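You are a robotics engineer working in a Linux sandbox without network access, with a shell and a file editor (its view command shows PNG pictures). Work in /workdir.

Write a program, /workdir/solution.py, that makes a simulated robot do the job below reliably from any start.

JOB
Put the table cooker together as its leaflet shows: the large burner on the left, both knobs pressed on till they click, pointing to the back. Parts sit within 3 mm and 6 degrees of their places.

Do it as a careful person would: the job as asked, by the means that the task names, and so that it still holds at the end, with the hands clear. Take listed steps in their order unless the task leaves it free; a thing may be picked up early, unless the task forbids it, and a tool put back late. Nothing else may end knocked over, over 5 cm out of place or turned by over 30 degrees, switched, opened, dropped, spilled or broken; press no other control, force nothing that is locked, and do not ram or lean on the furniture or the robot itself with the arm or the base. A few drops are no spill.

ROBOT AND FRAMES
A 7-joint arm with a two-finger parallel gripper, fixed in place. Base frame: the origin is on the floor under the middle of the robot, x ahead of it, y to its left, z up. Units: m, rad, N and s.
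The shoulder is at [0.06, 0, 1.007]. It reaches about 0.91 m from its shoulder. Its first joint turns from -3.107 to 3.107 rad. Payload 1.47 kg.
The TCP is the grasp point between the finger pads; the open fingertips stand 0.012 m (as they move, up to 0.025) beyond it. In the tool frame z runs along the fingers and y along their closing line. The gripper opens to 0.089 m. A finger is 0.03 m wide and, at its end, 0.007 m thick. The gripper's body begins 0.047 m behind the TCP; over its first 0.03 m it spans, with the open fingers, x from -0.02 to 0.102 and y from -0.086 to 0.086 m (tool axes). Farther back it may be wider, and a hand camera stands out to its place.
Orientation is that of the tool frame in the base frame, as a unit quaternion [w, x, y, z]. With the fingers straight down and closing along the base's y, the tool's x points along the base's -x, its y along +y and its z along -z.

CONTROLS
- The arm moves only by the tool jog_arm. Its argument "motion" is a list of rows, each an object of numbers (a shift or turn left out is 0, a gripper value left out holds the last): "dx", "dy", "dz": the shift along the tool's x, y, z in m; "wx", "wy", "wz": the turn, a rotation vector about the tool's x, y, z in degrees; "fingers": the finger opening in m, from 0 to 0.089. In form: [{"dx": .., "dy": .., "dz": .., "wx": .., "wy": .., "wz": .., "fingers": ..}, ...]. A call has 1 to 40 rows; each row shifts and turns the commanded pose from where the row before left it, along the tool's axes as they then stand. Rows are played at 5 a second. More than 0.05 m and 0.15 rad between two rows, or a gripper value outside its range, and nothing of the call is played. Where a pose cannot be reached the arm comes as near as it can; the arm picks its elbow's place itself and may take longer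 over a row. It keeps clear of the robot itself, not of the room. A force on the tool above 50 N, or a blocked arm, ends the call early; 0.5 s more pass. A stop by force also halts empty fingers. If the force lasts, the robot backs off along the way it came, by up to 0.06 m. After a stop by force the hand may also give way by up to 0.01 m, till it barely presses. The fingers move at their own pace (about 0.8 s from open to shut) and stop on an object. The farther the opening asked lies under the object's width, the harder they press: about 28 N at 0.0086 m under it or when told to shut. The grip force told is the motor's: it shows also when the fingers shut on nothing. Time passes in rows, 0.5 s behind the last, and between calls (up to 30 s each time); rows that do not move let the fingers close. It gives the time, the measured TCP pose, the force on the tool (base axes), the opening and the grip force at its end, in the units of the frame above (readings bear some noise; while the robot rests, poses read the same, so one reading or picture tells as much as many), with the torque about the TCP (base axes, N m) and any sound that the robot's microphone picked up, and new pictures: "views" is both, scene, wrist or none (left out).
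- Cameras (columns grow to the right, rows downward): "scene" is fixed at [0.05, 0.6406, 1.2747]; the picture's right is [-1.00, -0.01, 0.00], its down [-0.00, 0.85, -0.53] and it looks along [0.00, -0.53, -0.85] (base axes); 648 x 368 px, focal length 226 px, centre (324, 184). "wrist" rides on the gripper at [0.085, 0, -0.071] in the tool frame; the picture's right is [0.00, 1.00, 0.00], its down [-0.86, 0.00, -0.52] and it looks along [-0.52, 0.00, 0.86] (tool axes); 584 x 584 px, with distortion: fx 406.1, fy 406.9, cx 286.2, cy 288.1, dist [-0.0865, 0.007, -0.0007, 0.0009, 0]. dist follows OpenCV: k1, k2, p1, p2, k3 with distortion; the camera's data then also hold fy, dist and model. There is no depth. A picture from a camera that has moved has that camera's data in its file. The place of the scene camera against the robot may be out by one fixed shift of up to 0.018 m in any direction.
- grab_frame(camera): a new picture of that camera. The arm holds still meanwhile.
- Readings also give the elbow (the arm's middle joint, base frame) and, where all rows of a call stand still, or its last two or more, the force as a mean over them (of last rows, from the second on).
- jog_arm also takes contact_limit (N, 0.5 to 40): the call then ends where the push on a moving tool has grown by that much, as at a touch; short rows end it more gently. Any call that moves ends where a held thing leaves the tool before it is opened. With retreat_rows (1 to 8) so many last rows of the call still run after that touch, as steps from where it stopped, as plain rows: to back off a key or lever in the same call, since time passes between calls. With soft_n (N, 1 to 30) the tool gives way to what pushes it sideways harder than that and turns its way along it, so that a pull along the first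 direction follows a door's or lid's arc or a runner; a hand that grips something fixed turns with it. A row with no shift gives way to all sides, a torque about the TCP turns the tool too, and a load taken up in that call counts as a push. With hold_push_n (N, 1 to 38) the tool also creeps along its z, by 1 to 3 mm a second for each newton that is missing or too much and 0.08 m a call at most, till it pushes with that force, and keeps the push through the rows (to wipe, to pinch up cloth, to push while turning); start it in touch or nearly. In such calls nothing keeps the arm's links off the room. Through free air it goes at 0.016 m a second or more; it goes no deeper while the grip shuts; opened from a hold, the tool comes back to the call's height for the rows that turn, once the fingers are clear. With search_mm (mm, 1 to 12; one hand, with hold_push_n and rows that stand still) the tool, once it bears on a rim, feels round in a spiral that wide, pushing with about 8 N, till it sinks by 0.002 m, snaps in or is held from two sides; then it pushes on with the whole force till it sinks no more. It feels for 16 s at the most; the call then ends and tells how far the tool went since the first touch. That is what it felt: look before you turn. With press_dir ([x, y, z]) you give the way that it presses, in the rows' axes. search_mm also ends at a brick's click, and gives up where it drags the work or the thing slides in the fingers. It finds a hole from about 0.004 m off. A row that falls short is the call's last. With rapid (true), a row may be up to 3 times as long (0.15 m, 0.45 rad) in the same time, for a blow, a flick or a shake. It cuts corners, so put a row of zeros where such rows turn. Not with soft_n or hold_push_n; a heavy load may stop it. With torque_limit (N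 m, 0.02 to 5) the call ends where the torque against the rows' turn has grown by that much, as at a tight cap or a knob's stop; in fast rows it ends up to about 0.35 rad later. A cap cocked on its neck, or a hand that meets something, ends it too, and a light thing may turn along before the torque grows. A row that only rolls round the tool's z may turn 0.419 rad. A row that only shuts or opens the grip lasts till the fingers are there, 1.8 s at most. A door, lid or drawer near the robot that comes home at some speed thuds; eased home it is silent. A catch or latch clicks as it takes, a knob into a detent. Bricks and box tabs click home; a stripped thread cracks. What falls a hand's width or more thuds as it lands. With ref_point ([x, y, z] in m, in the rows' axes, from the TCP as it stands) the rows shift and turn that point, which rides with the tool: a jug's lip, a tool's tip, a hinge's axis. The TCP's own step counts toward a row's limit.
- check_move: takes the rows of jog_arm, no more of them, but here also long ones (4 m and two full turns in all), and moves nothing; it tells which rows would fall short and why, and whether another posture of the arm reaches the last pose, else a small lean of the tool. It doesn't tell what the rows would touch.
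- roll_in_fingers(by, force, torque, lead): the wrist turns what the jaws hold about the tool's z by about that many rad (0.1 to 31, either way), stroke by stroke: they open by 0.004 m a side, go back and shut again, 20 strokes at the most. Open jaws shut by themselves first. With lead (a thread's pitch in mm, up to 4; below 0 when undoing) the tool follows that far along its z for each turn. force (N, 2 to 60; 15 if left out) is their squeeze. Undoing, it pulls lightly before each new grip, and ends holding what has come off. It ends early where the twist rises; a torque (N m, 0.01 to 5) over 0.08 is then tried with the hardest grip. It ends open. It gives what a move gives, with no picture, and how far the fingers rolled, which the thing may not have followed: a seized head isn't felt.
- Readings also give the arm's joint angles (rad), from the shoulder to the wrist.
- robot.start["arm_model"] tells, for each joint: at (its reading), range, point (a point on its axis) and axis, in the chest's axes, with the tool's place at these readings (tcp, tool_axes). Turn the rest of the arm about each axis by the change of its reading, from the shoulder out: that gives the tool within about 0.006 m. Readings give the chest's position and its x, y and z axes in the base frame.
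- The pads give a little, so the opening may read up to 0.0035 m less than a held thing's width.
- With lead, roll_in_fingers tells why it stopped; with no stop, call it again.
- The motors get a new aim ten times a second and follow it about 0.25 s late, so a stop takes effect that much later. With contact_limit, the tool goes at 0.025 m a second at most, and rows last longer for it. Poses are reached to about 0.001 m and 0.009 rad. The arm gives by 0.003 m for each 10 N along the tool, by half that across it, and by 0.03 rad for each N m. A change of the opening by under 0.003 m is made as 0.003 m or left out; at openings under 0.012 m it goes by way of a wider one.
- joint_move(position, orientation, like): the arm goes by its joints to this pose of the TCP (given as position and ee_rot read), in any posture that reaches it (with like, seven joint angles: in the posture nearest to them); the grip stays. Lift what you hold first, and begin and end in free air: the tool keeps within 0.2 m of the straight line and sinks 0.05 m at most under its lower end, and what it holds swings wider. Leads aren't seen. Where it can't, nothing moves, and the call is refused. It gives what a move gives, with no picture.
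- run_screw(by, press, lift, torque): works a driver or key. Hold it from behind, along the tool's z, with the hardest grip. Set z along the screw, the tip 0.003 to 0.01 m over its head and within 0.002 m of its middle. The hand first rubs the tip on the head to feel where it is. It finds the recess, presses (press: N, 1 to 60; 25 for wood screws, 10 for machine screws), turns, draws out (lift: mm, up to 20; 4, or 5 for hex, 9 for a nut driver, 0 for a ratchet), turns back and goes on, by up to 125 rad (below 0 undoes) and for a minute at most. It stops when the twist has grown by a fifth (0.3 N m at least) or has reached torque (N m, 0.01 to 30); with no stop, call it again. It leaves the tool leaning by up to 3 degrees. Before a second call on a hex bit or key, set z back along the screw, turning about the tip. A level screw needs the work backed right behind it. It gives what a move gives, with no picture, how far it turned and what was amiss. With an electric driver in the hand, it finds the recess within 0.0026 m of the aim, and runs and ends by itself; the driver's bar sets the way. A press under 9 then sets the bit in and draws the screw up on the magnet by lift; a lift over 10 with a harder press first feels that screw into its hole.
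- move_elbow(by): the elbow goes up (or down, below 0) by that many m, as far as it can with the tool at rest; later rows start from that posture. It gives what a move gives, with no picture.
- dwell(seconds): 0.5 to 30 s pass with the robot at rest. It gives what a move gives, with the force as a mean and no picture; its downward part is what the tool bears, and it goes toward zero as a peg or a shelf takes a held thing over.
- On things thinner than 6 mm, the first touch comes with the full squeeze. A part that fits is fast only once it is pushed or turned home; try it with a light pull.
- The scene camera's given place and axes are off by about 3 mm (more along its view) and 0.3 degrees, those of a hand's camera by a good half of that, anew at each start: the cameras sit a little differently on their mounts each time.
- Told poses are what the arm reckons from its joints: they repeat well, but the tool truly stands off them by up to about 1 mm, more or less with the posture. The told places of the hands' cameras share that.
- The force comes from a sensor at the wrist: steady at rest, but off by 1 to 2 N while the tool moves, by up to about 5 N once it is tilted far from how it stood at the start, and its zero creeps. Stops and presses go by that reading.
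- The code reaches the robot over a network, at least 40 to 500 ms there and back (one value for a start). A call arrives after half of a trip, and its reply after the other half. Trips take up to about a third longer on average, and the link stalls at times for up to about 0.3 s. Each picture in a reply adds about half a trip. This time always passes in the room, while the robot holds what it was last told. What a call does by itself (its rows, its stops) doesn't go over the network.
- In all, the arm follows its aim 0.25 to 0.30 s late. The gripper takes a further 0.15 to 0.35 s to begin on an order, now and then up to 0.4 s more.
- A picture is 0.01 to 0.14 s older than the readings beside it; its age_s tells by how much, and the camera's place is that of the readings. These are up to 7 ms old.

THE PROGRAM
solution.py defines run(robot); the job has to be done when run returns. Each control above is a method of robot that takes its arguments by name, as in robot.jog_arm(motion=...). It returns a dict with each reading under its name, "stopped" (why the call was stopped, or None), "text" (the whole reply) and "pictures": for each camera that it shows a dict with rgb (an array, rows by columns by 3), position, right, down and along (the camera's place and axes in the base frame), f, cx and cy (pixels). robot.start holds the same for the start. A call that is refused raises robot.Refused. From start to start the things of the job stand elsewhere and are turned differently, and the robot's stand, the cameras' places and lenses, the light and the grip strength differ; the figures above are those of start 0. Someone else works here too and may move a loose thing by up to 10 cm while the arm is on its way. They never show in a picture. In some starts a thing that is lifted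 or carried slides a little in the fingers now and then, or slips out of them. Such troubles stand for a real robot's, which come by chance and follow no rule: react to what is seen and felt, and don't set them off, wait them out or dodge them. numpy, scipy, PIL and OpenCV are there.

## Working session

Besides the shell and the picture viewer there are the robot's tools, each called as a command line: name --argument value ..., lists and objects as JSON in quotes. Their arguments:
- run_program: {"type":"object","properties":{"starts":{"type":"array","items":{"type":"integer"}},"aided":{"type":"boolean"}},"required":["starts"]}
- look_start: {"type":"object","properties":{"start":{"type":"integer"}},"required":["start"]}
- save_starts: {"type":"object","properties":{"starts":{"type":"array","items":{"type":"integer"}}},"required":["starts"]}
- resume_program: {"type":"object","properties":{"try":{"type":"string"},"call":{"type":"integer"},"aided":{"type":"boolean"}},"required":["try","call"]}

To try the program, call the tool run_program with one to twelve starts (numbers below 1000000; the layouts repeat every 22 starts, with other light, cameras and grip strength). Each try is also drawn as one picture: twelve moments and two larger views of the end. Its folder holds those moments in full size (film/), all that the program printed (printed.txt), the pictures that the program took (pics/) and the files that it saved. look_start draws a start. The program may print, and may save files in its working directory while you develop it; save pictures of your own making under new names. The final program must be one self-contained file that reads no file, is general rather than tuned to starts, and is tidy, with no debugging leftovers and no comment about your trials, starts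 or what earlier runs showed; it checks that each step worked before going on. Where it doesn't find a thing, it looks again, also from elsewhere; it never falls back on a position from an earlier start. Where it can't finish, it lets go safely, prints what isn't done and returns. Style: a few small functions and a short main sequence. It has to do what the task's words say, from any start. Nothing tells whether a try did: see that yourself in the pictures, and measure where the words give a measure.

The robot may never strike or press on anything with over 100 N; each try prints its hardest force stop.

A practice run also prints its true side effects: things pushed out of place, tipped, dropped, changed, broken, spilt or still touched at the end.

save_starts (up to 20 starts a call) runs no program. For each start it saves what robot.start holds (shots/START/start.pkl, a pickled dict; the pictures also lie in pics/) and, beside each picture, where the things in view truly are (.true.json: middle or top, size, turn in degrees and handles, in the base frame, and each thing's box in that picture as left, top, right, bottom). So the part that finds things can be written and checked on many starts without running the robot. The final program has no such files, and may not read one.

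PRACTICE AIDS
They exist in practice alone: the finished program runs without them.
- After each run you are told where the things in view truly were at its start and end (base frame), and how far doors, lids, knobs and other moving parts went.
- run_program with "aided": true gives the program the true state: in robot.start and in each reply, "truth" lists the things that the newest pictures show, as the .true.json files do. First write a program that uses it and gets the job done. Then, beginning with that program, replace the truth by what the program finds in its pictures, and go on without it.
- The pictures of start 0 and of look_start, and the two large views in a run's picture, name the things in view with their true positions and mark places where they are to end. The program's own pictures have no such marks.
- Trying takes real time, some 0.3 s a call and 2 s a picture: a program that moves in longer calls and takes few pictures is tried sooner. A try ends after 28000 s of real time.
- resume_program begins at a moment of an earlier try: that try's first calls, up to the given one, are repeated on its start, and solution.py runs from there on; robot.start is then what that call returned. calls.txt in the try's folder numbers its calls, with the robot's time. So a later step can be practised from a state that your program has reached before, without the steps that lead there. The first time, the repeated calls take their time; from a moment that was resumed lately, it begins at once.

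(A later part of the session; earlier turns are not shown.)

run_program --starts '[320,321,322,323,324,325,326,327,328,329,332,341]'

```text
start 320: the program ran to its end; ended at 697 s after 361 calls; force stops 0; side effects: none; picture: runs/019_start320/film.png
truly, at the start (base frame, m): drip dish middle [0.087, 0.684, 0.758], turned 78.0 degrees; large burner base middle [0.232, 0.589, 0.773], turned -46.0 degrees; large flame ring middle [0.584, 0.199, 0.757], turned -137.0 degrees; large burner cap middle [0.465, 0.207, 0.758], turned 127.0 degrees; pan support middle [0.252, 0.748, 0.781], turned 49.0 degrees; knob bezel middle [0.295, 0.41, 0.756], turned -46.0 degrees; drip dish middle [0.711, 0.023, 0.754], turned -95.0 degrees; small burner base middle [0.628, 0.134, 0.773], turned 145.0 degrees; small flame ring middle [0.166, 0.551, 0.757], turned -75.0 degrees; small burner cap middle [0.187, 0.442, 0.753], turned -20.0 degrees; pan support middle [0.751, 0.281, 0.781], turned -19.0 degrees; knob bezel middle [0.425, 0.277, 0.756], turned -46.0 degrees; gas knob middle [0.338, 0.367, 0.765], turned -81.0 degrees; gas knob middle [0.382, 0.321, 0.765], turned -11.0 degrees
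truly, at the end (base frame, m): drip dish middle [0.434, 0.551, 0.824], turned 48.0 degrees; large burner base middle [0.433, 0.551, 0.84], turned -60.0 degrees; large flame ring middle [0.433, 0.55, 0.849], turned -103.0 degrees; large burner cap middle [0.433, 0.551, 0.86], turned -165.0 degrees; pan support middle [0.433, 0.551, 0.847], turned 44.0 degrees; knob bezel middle [0.403, 0.441, 0.822], turned -73.0 degrees; drip dish middle [0.569, 0.413, 0.824], turned -66.0 degrees; small burner base middle [0.568, 0.412, 0.84], turned -177.0 degrees; small flame ring middle [0.569, 0.412, 0.849], turned -116.0 degrees; small burner cap middle [0.569, 0.411, 0.86], turned -21.0 degrees; pan support middle [0.569, 0.413, 0.847], turned -46.0 degrees; knob bezel middle [0.459, 0.384, 0.822], turned -10.0 degrees; gas knob middle [0.402, 0.441, 0.839], turned -46.0 degrees; gas knob middle [0.458, 0.383, 0.839], turned -46.0 degrees; table cooker body middle [0.493, 0.473, 0.793], turned -46.0 degrees; cooker parts board middle [0.449, 0.431, 0.746], turned -46.0 degrees

start 321: the program ran to its end; ended at 720 s after 368 calls; force stops 0; side effects: none; picture: runs/019_start321/film.png
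truly, at the start (base frame, m): drip dish middle [0.143, 0.54, 0.758], turned 178.0 degrees; large burner base middle [0.316, 0.461, 0.773], turned -51.0 degrees; large flame ring middle [0.598, -0.008, 0.757], turned -107.0 degrees; large burner cap middle [0.55, 0.077, 0.758], turned 134.0 degrees; pan support middle [0.403, 0.596, 0.781], turned 160.0 degrees; knob bezel middle [0.361, 0.277, 0.756], turned -51.0 degrees; drip dish middle [0.71, -0.115, 0.758], turned -130.0 degrees; small burner base middle [0.648, 0.048, 0.773], turned -51.0 degrees; small flame ring middle [0.229, 0.415, 0.757], turned -147.0 degrees; small burner cap middle [0.29, 0.344, 0.758], turned 116.0 degrees; pan support middle [0.831, -0.007, 0.775], turned 44.0 degrees; knob bezel middle [0.478, 0.132, 0.756], turned -51.0 degrees; gas knob middle [0.399, 0.23, 0.765], turned -86.0 degrees; gas knob middle [0.44, 0.18, 0.765], turned -16.0 degrees
truly, at the end (base frame, m): drip dish middle [0.513, 0.405, 0.824], turned 148.0 degrees; large burner base middle [0.513, 0.404, 0.84], turned -70.0 degrees; large flame ring middle [0.513, 0.404, 0.849], turned -60.0 degrees; large burner cap middle [0.513, 0.404, 0.86], turned 167.0 degrees; pan support middle [0.513, 0.404, 0.847], turned -141.0 degrees; knob bezel middle [0.471, 0.297, 0.822], turned -94.0 degrees; drip dish middle [0.635, 0.253, 0.824], turned -100.0 degrees; small burner base middle [0.634, 0.253, 0.84], turned -36.0 degrees; small flame ring middle [0.634, 0.253, 0.849], turned 169.0 degrees; small burner cap middle [0.635, 0.252, 0.86], turned 91.0 degrees; pan support middle [0.634, 0.252, 0.847], turned 39.0 degrees; knob bezel middle [0.521, 0.235, 0.822], turned -28.0 degrees; gas knob middle [0.471, 0.297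, 0.839], turned -51.0 degrees; gas knob middle [0.521, 0.235, 0.839], turned -51.0 degrees; table cooker body middle [0.564, 0.321, 0.793], turned -51.0 degrees; cooker parts board middle [0.517, 0.283, 0.746], turned -51.0 degrees
The pan support slipped out of the fingers; looking for it.

start 322: the program ran to its end; ended at 694 s after 355 calls; force stops 0; side effects: none; picture: runs/019_start322/film.png
truly, at the start (base frame, m): drip dish middle [0.448, 0.536, 0.758], turned 104.0 degrees; large burner base middle [0.563, 0.391, 0.773], turned -60.0 degrees; large flame ring middle [0.53, -0.152, 0.757], turned -28.0 degrees; large burner cap middle [0.524, -0.073, 0.758], turned -85.0 degrees; pan support middle [0.711, 0.443, 0.781], turned 112.0 degrees; knob bezel middle [0.465, 0.245, 0.756], turned -155.0 degrees; drip dish middle [0.562, -0.361, 0.756], turned 55.0 degrees; small burner base middle [0.573, -0.237, 0.773], turned 34.0 degrees; small flame ring middle [0.461, 0.433, 0.757], turned -121.0 degrees; small burner cap middle [0.526, 0.277, 0.758], turned -82.0 degrees; pan support middle [0.777, -0.21, 0.781], turned 18.0 degrees; knob bezel middle [0.517, 0.004, 0.756], turned -85.0 degrees; gas knob middle [0.505, 0.129, 0.765], turned -120.0 degrees; gas knob middle [0.511, 0.065, 0.765], turned -50.0 degrees; table cooker body middle [0.693, 0.114, 0.793], turned -85.0 degrees; cooker parts board middle [0.633, 0.108, 0.746], turned -85.0 degrees
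truly, at the end (base frame, m): drip dish middle [0.696, 0.211, 0.824], turned 61.0 degrees; large burner base middle [0.696, 0.212, 0.84], turned -77.0 degrees; large flame ring middle [0.696, 0.212, 0.849], turned 26.0 degrees; large burner cap middle [0.696, 0.211, 0.86], turned -29.0 degrees; pan support middle [0.696, 0.212, 0.847], turned 95.0 degrees; knob bezel middle [0.61, 0.065, 0.822], turned 171.0 degrees; drip dish middle [0.714, 0.019, 0.824], turned 86.0 degrees; small burner base middle [0.713, 0.018, 0.84], turned 60.0 degrees; small flame ring middle [0.713, 0.018, 0.849], turned -164.0 degrees; small burner cap middle [0.713, 0.018, 0.86], turned -91.0 degrees; pan support middle [0.714, 0.018, 0.847], turned 5.0 degrees; knob bezel middle [0.603, 0.145, 0.822], turned -27.0 degrees; gas knob middle [0.602, 0.146, 0.839], turned -85.0 degrees; gas knob middle [0.61, 0.066, 0.839], turned -85.0 degrees; table cooker body middle [0.693, 0.114, 0.793], turned -85.0 degrees; cooker parts board middle [0.633, 0.108, 0.746], turned -85.0 degrees

start 323: the program ran to its end; ended at 719 s after 360 calls; force stops 0; side effects: none; picture: runs/019_start323/film.png
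truly, at the start (base frame, m): drip dish middle [0.138, 0.681, 0.758], turned 28.0 degrees; large burner base middle [0.3, 0.593, 0.773], turned -45.0 degrees; large flame ring middle [0.618, 0.16, 0.757], turned -45.0 degrees; large burner cap middle [0.554, 0.231, 0.758], turned -45.0 degrees; pan support middle [0.286, 0.793, 0.775], turned -132.0 degrees; knob bezel middle [0.367, 0.415, 0.756], turned -45.0 degrees; drip dish middle [0.712, 0.078, 0.758], turned 138.0 degrees; small burner base middle [0.693, 0.228, 0.773], turned 49.0 degrees; small flame ring middle [0.215, 0.532, 0.757], turned 121.0 degrees; small burner cap middle [0.278, 0.438, 0.756], turned 153.0 degrees; pan support middle [0.804, 0.292, 0.781], turned -145.0 degrees; knob bezel middle [0.499, 0.285, 0.756], turned -45.0 degrees; gas knob middle [0.41, 0.372, 0.765], turned -80.0 degrees; gas knob middle [0.456, 0.327, 0.765], turned -10.0 degrees; table cooker body middle [0.563, 0.482, 0.793], turned -45.0 degrees; cooker parts board middle [0.521, 0.439, 0.746], turned -45.0 degrees
truly, at the end (base frame, m): drip dish middle [0.502, 0.557, 0.824], turned 0.0 degrees; large burner base middle [0.502, 0.558, 0.84], turned -61.0 degrees; large flame ring middle [0.502, 0.559, 0.849], turned -1.0 degrees; large burner cap middle [0.502, 0.559, 0.86], turned 5.0 degrees; pan support middle [0.503, 0.559, 0.847], turned -135.0 degrees; knob bezel middle [0.474, 0.448, 0.822], turned -86.0 degrees; drip dish middle [0.641, 0.423, 0.824], turned -178.0 degrees; small burner base middle [0.64, 0.422, 0.84], turned 60.0 degrees; small flame ring middle [0.64, 0.422, 0.849], turned 75.0 degrees; small burner cap middle [0.64, 0.423, 0.86], turned 154.0 degrees; pan support middle [0.641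, 0.422, 0.847], turned -134.0 degrees; knob bezel middle [0.531, 0.392, 0.822], turned -1.0 degrees; gas knob middle [0.473, 0.448, 0.839], turned -45.0 degrees; gas knob middle [0.53, 0.392, 0.839], turned -44.0 degrees; table cooker body middle [0.563, 0.482, 0.793], turned -45.0 degrees; cooker parts board middle [0.521, 0.439, 0.746], turned -45.0 degrees

start 324: the program ran to its end; ended at 707 s after 372 calls; force stops 0; side effects: none; picture: runs/019_start324/film.png
truly, at the start (base frame, m): drip dish middle [0.118, 0.502, 0.758], turned -141.0 degrees; large burner base middle [0.255, 0.455, 0.773], turned 23.0 degrees; large flame ring middle [0.587, 0.017, 0.757], turned -47.0 degrees; large burner cap middle [0.492, 0.056, 0.756], turned -29.0 degrees; pan support middle [0.327, 0.639, 0.781], turned -127.0 degrees; knob bezel middle [0.348, 0.283, 0.756], turned -47.0 degrees; drip dish middle [0.742, -0.14, 0.753], turned 104.0 degrees; small burner base middle [0.672, 0.072, 0.773], turned 38.0 degrees; small flame ring middle [0.182, 0.394, 0.755], turned -23.0 degrees; small burner cap middle [0.29, 0.318, 0.758], turned -125.0 degrees; pan support middle [0.859, 0.019, 0.775], turned -120.0 degrees; knob bezel middle [0.474, 0.146, 0.756], turned -47.0 degrees; gas knob middle [0.389, 0.238, 0.765], turned -82.0 degrees; gas knob middle [0.432, 0.191, 0.765], turned -12.0 degrees; table cooker body middle [0.547, 0.341, 0.793], turned -47.0 degrees; cooker parts board middle [0.503, 0.3, 0.746], turned -47.0 degrees
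truly, at the end (base frame, m): drip dish middle [0.49, 0.42, 0.824], turned 173.0 degrees; large burner base middle [0.49, 0.42, 0.84], turned -52.0 degrees; large flame ring middle [0.49, 0.42, 0.849], turned -12.0 degrees; large burner cap middle [0.49, 0.42, 0.86], turned -10.0 degrees; pan support middle [0.49, 0.419, 0.847], turned -137.0 degrees; knob bezel middle [0.456, 0.31, 0.822], turned -85.0 degrees; drip dish middle [0.621, 0.278, 0.824], turned 104.0 degrees; small burner base middle [0.621, 0.278, 0.84], turned 60.0 degrees; small flame ring middle [0.622, 0.277, 0.849], turned -14.0 degrees; small burner cap middle [0.621, 0.278, 0.86], turned -112.0 degrees; pan support middle [0.622, 0.277, 0.847], turned -137.0 degrees; knob bezel middle [0.511, 0.252, 0.822], turned -11.0 degrees; gas knob middle [0.456, 0.311, 0.839], turned -47.0 degrees; gas knob middle [0.51, 0.252, 0.839], turned -47.0 degrees; table cooker body middle [0.547, 0.341, 0.793], turned -47.0 degrees; cooker parts board middle [0.503, 0.3, 0.746], turned -47.0 degrees

start 325: the program ran to its end; ended at 697 s after 361 calls; force stops 0; side effects: none; picture: runs/019_start325/film.png
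truly, at the start (base frame, m): drip dish middle [0.031, 0.608, 0.758], turned 178.0 degrees; large burner base middle [0.212, 0.574, 0.773], turned -156.0 degrees; large flame ring middle [0.584, 0.112, 0.757], turned -73.0 degrees; large burner cap middle [0.454, 0.204, 0.758], turned 178.0 degrees; pan support middle [0.252, 0.773, 0.781], turned -154.0 degrees; knob bezel middle [0.256, 0.403, 0.756], turned -47.0 degrees; drip dish middle [0.64, 0.014, 0.758], turned -143.0 degrees; small burner base middle [0.567, 0.231, 0.773], turned -55.0 degrees; small flame ring middle [0.152, 0.663, 0.757], turned -179.0 degrees; small burner cap middle [0.166, 0.487, 0.758], turned 163.0 degrees; pan support middle [0.752, 0.229, 0.781], turned -43.0 degrees; knob bezel middle [0.383, 0.267, 0.756], turned -47.0 degrees; gas knob middle [0.241, 0.334, 0.759], turned -130.0 degrees; gas knob middle [0.342, 0.311, 0.765], turned -12.0 degrees; table cooker body middle [0.455, 0.462, 0.793], turned -47.0 degrees; cooker parts board middle [0.411, 0.42, 0.746], turned -47.0 degrees
truly, at the end (base frame, m): drip dish middle [0.397, 0.54, 0.824], turned 148.0 degrees; large burner base middle [0.397, 0.541, 0.84], turned -167.0 degrees; large flame ring middle [0.397, 0.541, 0.849], turned -33.0 degrees; large burner cap middle [0.397, 0.541, 0.86], turned -140.0 degrees; pan support middle [0.398, 0.541, 0.847], turned -137.0 degrees; knob bezel middle [0.365, 0.432, 0.822], turned -50.0 degrees; drip dish middle [0.53, 0.4, 0.824], turned -99.0 degrees; small burner base middle [0.53, 0.399, 0.84], turned -57.0 degrees; small flame ring middle [0.531, 0.399, 0.849], turned 134.0 degrees; small burner cap middle [0.531, 0.4, 0.86], turned 131.0 degrees; pan support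 middle [0.531, 0.399, 0.847], turned -47.0 degrees; knob bezel middle [0.419, 0.373, 0.822], turned 2.0 degrees; gas knob middle [0.419, 0.373, 0.839], turned -46.0 degrees; gas knob middle [0.364, 0.431, 0.839], turned -46.0 degrees; table cooker body middle [0.455, 0.462, 0.793], turned -47.0 degrees; cooker parts board middle [0.411, 0.421, 0.746], turned -47.0 degrees

start 326: the program ran to its end; ended at 821 s after 385 calls; force stops 0; side effects: none; picture: runs/019_start326/film.png
truly, at the start (base frame, m): drip dish middle [0.146, 0.598, 0.758], turned 78.0 degrees; large burner base middle [0.29, 0.551, 0.773], turned 64.0 degrees; large flame ring middle [0.628, 0.117, 0.757], turned -16.0 degrees; large burner cap middle [0.562, 0.204, 0.758], turned -46.0 degrees; pan support middle [0.321, 0.8, 0.775], turned 33.0 degrees; knob bezel middle [0.38, 0.394, 0.756], turned -46.0 degrees; drip dish middle [0.73, 0.063, 0.758], turned -46.0 degrees; small burner base middle [0.829, 0.03, 0.761], turned 116.0 degrees; small flame ring middle [0.221, 0.687, 0.757], turned 38.0 degrees; small burner cap middle [0.329, 0.428, 0.758], turned -32.0 degrees; pan support middle [0.874, 0.192, 0.781], turned 130.0 degrees; knob bezel middle [0.509, 0.259, 0.756], turned -46.0 degrees; gas knob middle [0.422, 0.35, 0.765], turned -81.0 degrees; gas knob middle [0.467, 0.304, 0.765], turned -11.0 degrees; table cooker body middle [0.579, 0.455, 0.793], turned -46.0 degrees; cooker parts board middle [0.535, 0.413, 0.746], turned -46.0 degrees
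truly, at the end (base frame, m): drip dish middle [0.521, 0.534, 0.824], turned 18.0 degrees; large burner base middle [0.52, 0.533, 0.84], turned 40.0 degrees; large flame ring middle [0.52, 0.534, 0.849], turned 11.0 degrees; large burner cap middle [0.52, 0.532, 0.86], turned 10.0 degrees; pan support middle [0.521, 0.534, 0.847], turned 44.0 degrees; knob bezel middle [0.488, 0.424, 0.822], turned -93.0 degrees; drip dish middle [0.655, 0.393, 0.824], turned 0.0 degrees; small burner base middle [0.654, 0.393, 0.84], turned 160.0 degrees; small flame ring middle [0.654, 0.392, 0.849], turned -7.0 degrees; small burner cap middle [0.654, 0.393, 0.86], turned -19.0 degrees; pan support middle [0.655, 0.392, 0.847], turned 134.0 degrees; knob bezel middle [0.544, 0.366, 0.822], turned 8.0 degrees; gas knob middle [0.488, 0.423, 0.839], turned -47.0 degrees; gas knob middle [0.543, 0.366, 0.839], turned -46.0 degrees; table cooker body middle [0.579, 0.455, 0.793], turned -46.0 degrees; cooker parts board middle [0.535, 0.413, 0.746], turned -46.0 degrees
The drip dish slipped out of the fingers; looking for it.
The large burner cap slipped out of the fingers; looking for it.

start 327: the program ran to its end; ended at 742 s after 381 calls; force stops 0; side effects: none; picture: runs/019_start327/film.png
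truly, at the start (base frame, m): drip dish middle [0.198, 0.67, 0.758], turned 31.0 degrees; large burner base middle [0.299, 0.498, 0.773], turned 49.0 degrees; large flame ring middle [0.603, 0.024, 0.757], turned 22.0 degrees; large burner cap middle [0.519, 0.126, 0.758], turned -13.0 degrees; pan support middle [0.391, 0.723, 0.781], turned 63.0 degrees; knob bezel middle [0.37, 0.355, 0.756], turned -50.0 degrees; drip dish middle [0.695, -0.061, 0.758], turned -151.0 degrees; small burner base middle [0.724, 0.179, 0.773], turned 48.0 degrees; small flame ring middle [0.216, 0.477, 0.757], turned -167.0 degrees; small burner cap middle [0.32, 0.414, 0.758], turned -50.0 degrees; pan support middle [0.854, 0.087, 0.781], turned -15.0 degrees; knob bezel middle [0.49, 0.212, 0.756], turned -50.0 degrees; gas knob middle [0.409, 0.308, 0.765], turned -85.0 degrees; gas knob middle [0.45, 0.259, 0.765], turned -15.0 degrees; table cooker body middle [0.572, 0.403, 0.793], turned -50.0 degrees; cooker parts board middle [0.525, 0.364, 0.746], turned -50.0 degrees
truly, at the end (base frame, m): drip dish middle [0.518, 0.485, 0.824], turned -14.0 degrees; large burner base middle [0.518, 0.484, 0.84], turned 31.0 degrees; large flame ring middle [0.519, 0.485, 0.849], turned 53.0 degrees; large burner cap middle [0.518, 0.485, 0.86], turned 16.0 degrees; pan support middle [0.518, 0.484, 0.847], turned 40.0 degrees; knob bezel middle [0.48, 0.378, 0.822], turned -93.0 degrees; drip dish middle [0.644, 0.336, 0.824], turned -106.0 degrees; small burner base middle [0.643, 0.336, 0.84], turned 76.0 degrees; small flame ring middle [0.644, 0.336, 0.849], turned 139.0 degrees; small burner cap middle [0.644, 0.337, 0.86], turned -71.0 degrees; pan support middle [0.643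, 0.337, 0.847], turned -49.0 degrees; knob bezel middle [0.53, 0.316, 0.822], turned -9.0 degrees; gas knob middle [0.479, 0.377, 0.839], turned -50.0 degrees; gas knob middle [0.531, 0.316, 0.839], turned -49.0 degrees; table cooker body middle [0.572, 0.403, 0.793], turned -50.0 degrees; cooker parts board middle [0.526, 0.364, 0.746], turned -50.0 degrees

start 328: the program ran to its end; ended at 652 s after 354 calls; force stops 0; side effects: none; picture: runs/019_start328/film.png
truly, at the start (base frame, m): drip dish middle [0.213, 0.554, 0.758], turned 3.0 degrees; large burner base middle [0.392, 0.488, 0.773], turned -51.0 degrees; large flame ring middle [0.668, 0.003, 0.757], turned -42.0 degrees; large burner cap middle [0.623, 0.085, 0.758], turned 127.0 degrees; pan support middle [0.333, 0.668, 0.775], turned -51.0 degrees; knob bezel middle [0.438, 0.304, 0.756], turned -51.0 degrees; drip dish middle [0.766, -0.151, 0.755], turned -70.0 degrees; small burner base middle [0.726, 0.076, 0.773], turned -51.0 degrees; small flame ring middle [0.3, 0.391, 0.753], turned 108.0 degrees; small burner cap middle [0.506, 0.535, 0.758], turned 115.0 degrees; pan support middle [0.891, 0.177, 0.775], turned 136.0 degrees; knob bezel middle [0.555, 0.159, 0.756], turned -51.0 degrees; gas knob middle [0.477, 0.256, 0.765], turned -86.0 degrees; gas knob middle [0.517, 0.207, 0.765], turned -16.0 degrees
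truly, at the end (base frame, m): drip dish middle [0.589, 0.432, 0.824], turned -26.0 degrees; large burner base middle [0.589, 0.431, 0.84], turned -71.0 degrees; large flame ring middle [0.589, 0.431, 0.849], turned -2.0 degrees; large burner cap middle [0.589, 0.431, 0.86], turned 154.0 degrees; pan support middle [0.588, 0.432, 0.847], turned -51.0 degrees; knob bezel middle [0.548, 0.325, 0.822], turned -85.0 degrees; drip dish middle [0.71, 0.281, 0.824], turned -56.0 degrees; small burner base middle [0.711, 0.28, 0.84], turned -32.0 degrees; small flame ring middle [0.711, 0.28, 0.849], turned 57.0 degrees; small burner cap middle [0.711, 0.28, 0.86], turned 168.0 degrees; pan support middle [0.711, 0.281, 0.847], turned 129.0 degrees; knob bezel middle [0.599, 0.263, 0.822], turned -18.0 degrees; gas knob middle [0.548, 0.324, 0.839], turned -51.0 degrees; gas knob middle [0.598, 0.262, 0.839], turned -51.0 degrees; table cooker body middle [0.641, 0.348, 0.793], turned -51.0 degrees; cooker parts board middle [0.594, 0.31, 0.746], turned -51.0 degrees

start 329: the program ran to its end; ended at 1036 s after 458 calls; force stops 0; side effects: none; picture: runs/019_start329/film.png
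truly, at the start (base frame, m): drip dish middle [0.044, 0.555, 0.758], turned 82.0 degrees; large burner base middle [0.231, 0.535, 0.773], turned -41.0 degrees; large flame ring middle [0.636, 0.23, 0.757], turned 165.0 degrees; large burner cap middle [0.484, 0.145, 0.755], turned 178.0 degrees; pan support middle [0.295, 0.699, 0.781], turned 103.0 degrees; knob bezel middle [0.31, 0.363, 0.756], turned -41.0 degrees; drip dish middle [0.712, 0.051, 0.758], turned 115.0 degrees; small burner base middle [0.757, 0.312, 0.773], turned -34.0 degrees; small flame ring middle [0.176, 0.471, 0.757], turned -41.0 degrees; small burner cap middle [0.23, 0.434, 0.758], turned -76.0 degrees; pan support middle [0.86, 0.209, 0.775], turned 20.0 degrees; knob bezel middle [0.451, 0.242, 0.756], turned -41.0 degrees; gas knob middle [0.356, 0.323, 0.765], turned -76.0 degrees; gas knob middle [0.405, 0.281, 0.765], turned -6.0 degrees; cooker parts board middle [0.462, 0.397, 0.746], turned -41.0 degrees; table cooker body middle [0.501, 0.443, 0.793], turned -41.0 degrees
truly, at the end (base frame, m): drip dish middle [0.434, 0.515, 0.824], turned 52.0 degrees; large burner base middle [0.435, 0.515, 0.84], turned -66.0 degrees; large flame ring middle [0.435, 0.515, 0.849], turned -140.0 degrees; large burner cap middle [0.436, 0.515, 0.86], turned 98.0 degrees; pan support middle [0.436, 0.515, 0.847], turned 140.0 degrees; knob bezel middle [0.414, 0.403, 0.822], turned -20.0 degrees; drip dish middle [0.584, 0.389, 0.824], turned 146.0 degrees; small burner base middle [0.582, 0.388, 0.84], turned -24.0 degrees; small flame ring middle [0.582, 0.388, 0.849], turned -110.0 degrees; small burner cap middle [0.582, 0.388, 0.86], turned -116.0 degrees; pan support middle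 [0.582, 0.388, 0.847], turned 49.0 degrees; knob bezel middle [0.475, 0.351, 0.822], turned -19.0 degrees; gas knob middle [0.414, 0.403, 0.839], turned -41.0 degrees; gas knob middle [0.475, 0.351, 0.839], turned -41.0 degrees; table cooker body middle [0.501, 0.443, 0.793], turned -41.0 degrees; cooker parts board middle [0.462, 0.397, 0.746], turned -41.0 degrees
The small burner base slipped out of the fingers; looking for it.
The large burner cap slipped out of the fingers; looking for it.
The pan support slipped out of the fingers; looking for it.
The pan support slipped out of the fingers; looking for it.

start 332: the program ran to its end; ended at 797 s after 413 calls; force stops 0; side effects: none; picture: runs/019_start332/film.png
truly, at the start (base frame, m): drip dish middle [0.178, 0.694, 0.758], turned 33.0 degrees; large burner base middle [0.281, 0.557, 0.773], turned 7.0 degrees; large flame ring middle [0.582, 0.139, 0.757], turned -161.0 degrees; large burner cap middle [0.515, 0.193, 0.758], turned -146.0 degrees; pan support middle [0.39, 0.723, 0.781], turned -40.0 degrees; knob bezel middle [0.365, 0.41, 0.756], turned -49.0 degrees; drip dish middle [0.751, 0.014, 0.757], turned 36.0 degrees; small burner base middle [0.845, 0.026, 0.76], turned 13.0 degrees; small flame ring middle [0.197, 0.519, 0.752], turned 64.0 degrees; small burner cap middle [0.337, 0.485, 0.758], turned 50.0 degrees; pan support middle [0.818, 0.274, 0.775], turned 132.0 degrees; knob bezel middle [0.486, 0.269, 0.756], turned -49.0 degrees; gas knob middle [0.357, 0.33, 0.759], turned -157.0 degrees; gas knob middle [0.446, 0.315, 0.765], turned -14.0 degrees
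truly, at the end (base frame, m): drip dish middle [0.513, 0.542, 0.824], turned 2.0 degrees; large burner base middle [0.512, 0.541, 0.84], turned -8.0 degrees; large flame ring middle [0.512, 0.541, 0.849], turned -117.0 degrees; large burner cap middle [0.513, 0.541, 0.86], turned -88.0 degrees; pan support middle [0.513, 0.541, 0.847], turned -49.0 degrees; knob bezel middle [0.475, 0.434, 0.822], turned -65.0 degrees; drip dish middle [0.639, 0.395, 0.824], turned 52.0 degrees; small burner base middle [0.639, 0.395, 0.84], turned -170.0 degrees; small flame ring middle [0.638, 0.395, 0.849], turned 32.0 degrees; small burner cap middle [0.64, 0.394, 0.86], turned 27.0 degrees; pan support middle [0.639, 0.394, 0.847], turned 131.0 degrees; knob bezel middle [0.526, 0.373, 0.822], turned -8.0 degrees; gas knob middle [0.526, 0.373, 0.839], turned -49.0 degrees; gas knob middle [0.474, 0.434, 0.839], turned -50.0 degrees; table cooker body middle [0.567, 0.46, 0.793], turned -49.0 degrees; cooker parts board middle [0.521, 0.421, 0.746], turned -49.0 degrees

start 341: the program ran to its end; ended at 916 s after 431 calls; force stops 0; side effects: none; picture: runs/019_start341/film.png
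truly, at the start (base frame, m): drip dish middle [0.233, 0.536, 0.758], turned -162.0 degrees; large burner base middle [0.343, 0.478, 0.773], turned -125.0 degrees; large flame ring middle [0.585, -0.022, 0.757], turned 53.0 degrees; large burner cap middle [0.555, 0.06, 0.758], turned -159.0 degrees; pan support middle [0.357, 0.677, 0.775], turned 115.0 degrees; knob bezel middle [0.345, 0.262, 0.752], turned 134.0 degrees; drip dish middle [0.693, -0.148, 0.758], turned -8.0 degrees; small burner base middle [0.852, -0.116, 0.76], turned 108.0 degrees; small flame ring middle [0.292, 0.407, 0.757], turned -52.0 degrees; small burner cap middle [0.31, 0.342, 0.758], turned -120.0 degrees; pan support middle [0.806, 0.054, 0.781], turned -139.0 degrees; knob bezel middle [0.518, 0.13, 0.756], turned -52.0 degrees; gas knob middle [0.397, 0.192, 0.759], turned 137.0 degrees; gas knob middle [0.48, 0.178, 0.765], turned -17.0 degrees; table cooker body middle [0.606, 0.318, 0.793], turned -52.0 degrees; cooker parts board middle [0.558, 0.281, 0.746], turned -52.0 degrees
truly, at the end (base frame, m): drip dish middle [0.555, 0.402, 0.824], turned 153.0 degrees; large burner base middle [0.555, 0.402, 0.84], turned -147.0 degrees; large flame ring middle [0.555, 0.401, 0.849], turned 115.0 degrees; large burner cap middle [0.555, 0.401, 0.86], turned -104.0 degrees; pan support middle [0.555, 0.401, 0.847], turned 128.0 degrees; knob bezel middle [0.563, 0.233, 0.822], turned 147.0 degrees; drip dish middle [0.676, 0.25, 0.824], turned 37.0 degrees; small burner base middle [0.675, 0.249, 0.84], turned 113.0 degrees; small flame ring middle [0.675, 0.25, 0.849], turned -86.0 degrees; small burner cap middle [0.675, 0.249, 0.86], turned -156.0 degrees; pan support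 middle [0.675, 0.25, 0.847], turned -142.0 degrees; knob bezel middle [0.513, 0.295, 0.822], turned -11.0 degrees; gas knob middle [0.562, 0.233, 0.839], turned -52.0 degrees; gas knob middle [0.512, 0.295, 0.839], turned -51.0 degrees; table cooker body middle [0.606, 0.318, 0.793], turned -52.0 degrees; cooker parts board middle [0.558, 0.281, 0.746], turned -52.0 degrees
```

```bash
cd /workdir && cmp solution.py runs/019_start341/solution.py && python - <<'E'
import numpy as np
# per try: left dish, base, ring, cap, support; right the same; 2 bezels; 2 knobs; body; body yaw
D={320:"434 551 433 551 433 550 433 551 433 551 569 413 568 412 569 412 569 411 569 413 403 441 459 384 402 441 458 383 493 473 -46",
321:"513 405 513 404 513 404 513 404 513 404 635 253 634 253 634 253 635 252 634 252 471 297 521 235 471 297 521 235 564 321 -51",
322:"696 211 696 212 696 212 696 211 696 212 714 19 713 18 713 18 713 18 714 18 603 145 610 65 602 146 610 66 693 114 -85",
323:"502 557 502 558 502 559 502 559 503 559 641 423 640 422 640 422 640 423 641 422 474 448 531 392 473 448 530 392 563 482 -45",
324:"490 420 490 420 490 420 490 420 490 419 621 278 621 278 622 277 621 278 622 277 456 310 511 252 456 311 510 252 547 341 -47",
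325:"397 540 397 541 397 541 397 541 398 541 530 400 530 399 531 399 531 400 531 399 365 432 419 373 364 431 419 373 455 462 -47",
326:"521 534 520 533 520 534 520 532 521 534 655 393 654 393 654 392 654 393 655 392 488 424 544 366 488 423 543 366 579 455 -46",
327:"518 485 518 484 519 485 518 485 518 484 644 336 643 336 644 336 644 337 643 337 480 378 530 316 479 377 531 316 572 403 -50",
328:"589 432 589 431 589 431 589 431 588 432 710 281 711 280 711 280 711 280 711 281 548 325 599 263 548 324 598 262 641 348 -51",
329:"434 515 435 515 435 515 436 515 436 515 584 389 582 388 582 388 582 388 582 388 414 403 475 351 414 403 475 351 501 443 -41",
332:"513 542 512 541 512 541 513 541 513 541 639 395 639 395 638 395 640 394 639 394 475 434 526 373 474 434 526 373 567 460 -49",
341:"555 402 555 402 555 401 555 401 555 401 676 250 675 249 675 250 675 249 675 250 513 295 563 233 512 295 562 233 606 318 -52"}
seat=np.array([-97+12j]*5+[97+12j]*5+[-40-87j,40-87j]*2)
for k,s in D.items():
    v=np.array(s.split(),float); p=v[:-1:2]+1j*v[1:-1:2]
    e=abs((p[:-1]-p[-1])*np.exp(-1j*np.radians(v[-1]))-seat); print(k,'max offset %.1f mm (part %d), mean %.1f'%(e.max(),e.argmax(),e.mean()))
E
```

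```text
320 max offset 1.7 mm (part 2), mean 1.0
321 max offset 1.3 mm (part 8), mean 0.7
322 max offset 1.6 mm (part 11), mean 0.8
323 max offset 2.3 mm (part 0), mean 0.9
324 max offset 1.2 mm (part 7), mean 0.8
325 max offset 1.3 mm (part 8), mean 0.8
326 max offset 1.9 mm (part 7), mean 1.0
327 max offset 1.3 mm (part 1), mean 0.8
328 max offset 1.7 mm (part 4), mean 0.7
329 max offset 2.0 mm (part 5), mean 0.9
332 max offset 1.7 mm (part 7), mean 1.0
341 max offset 1.3 mm (part 5), mean 0.9
```

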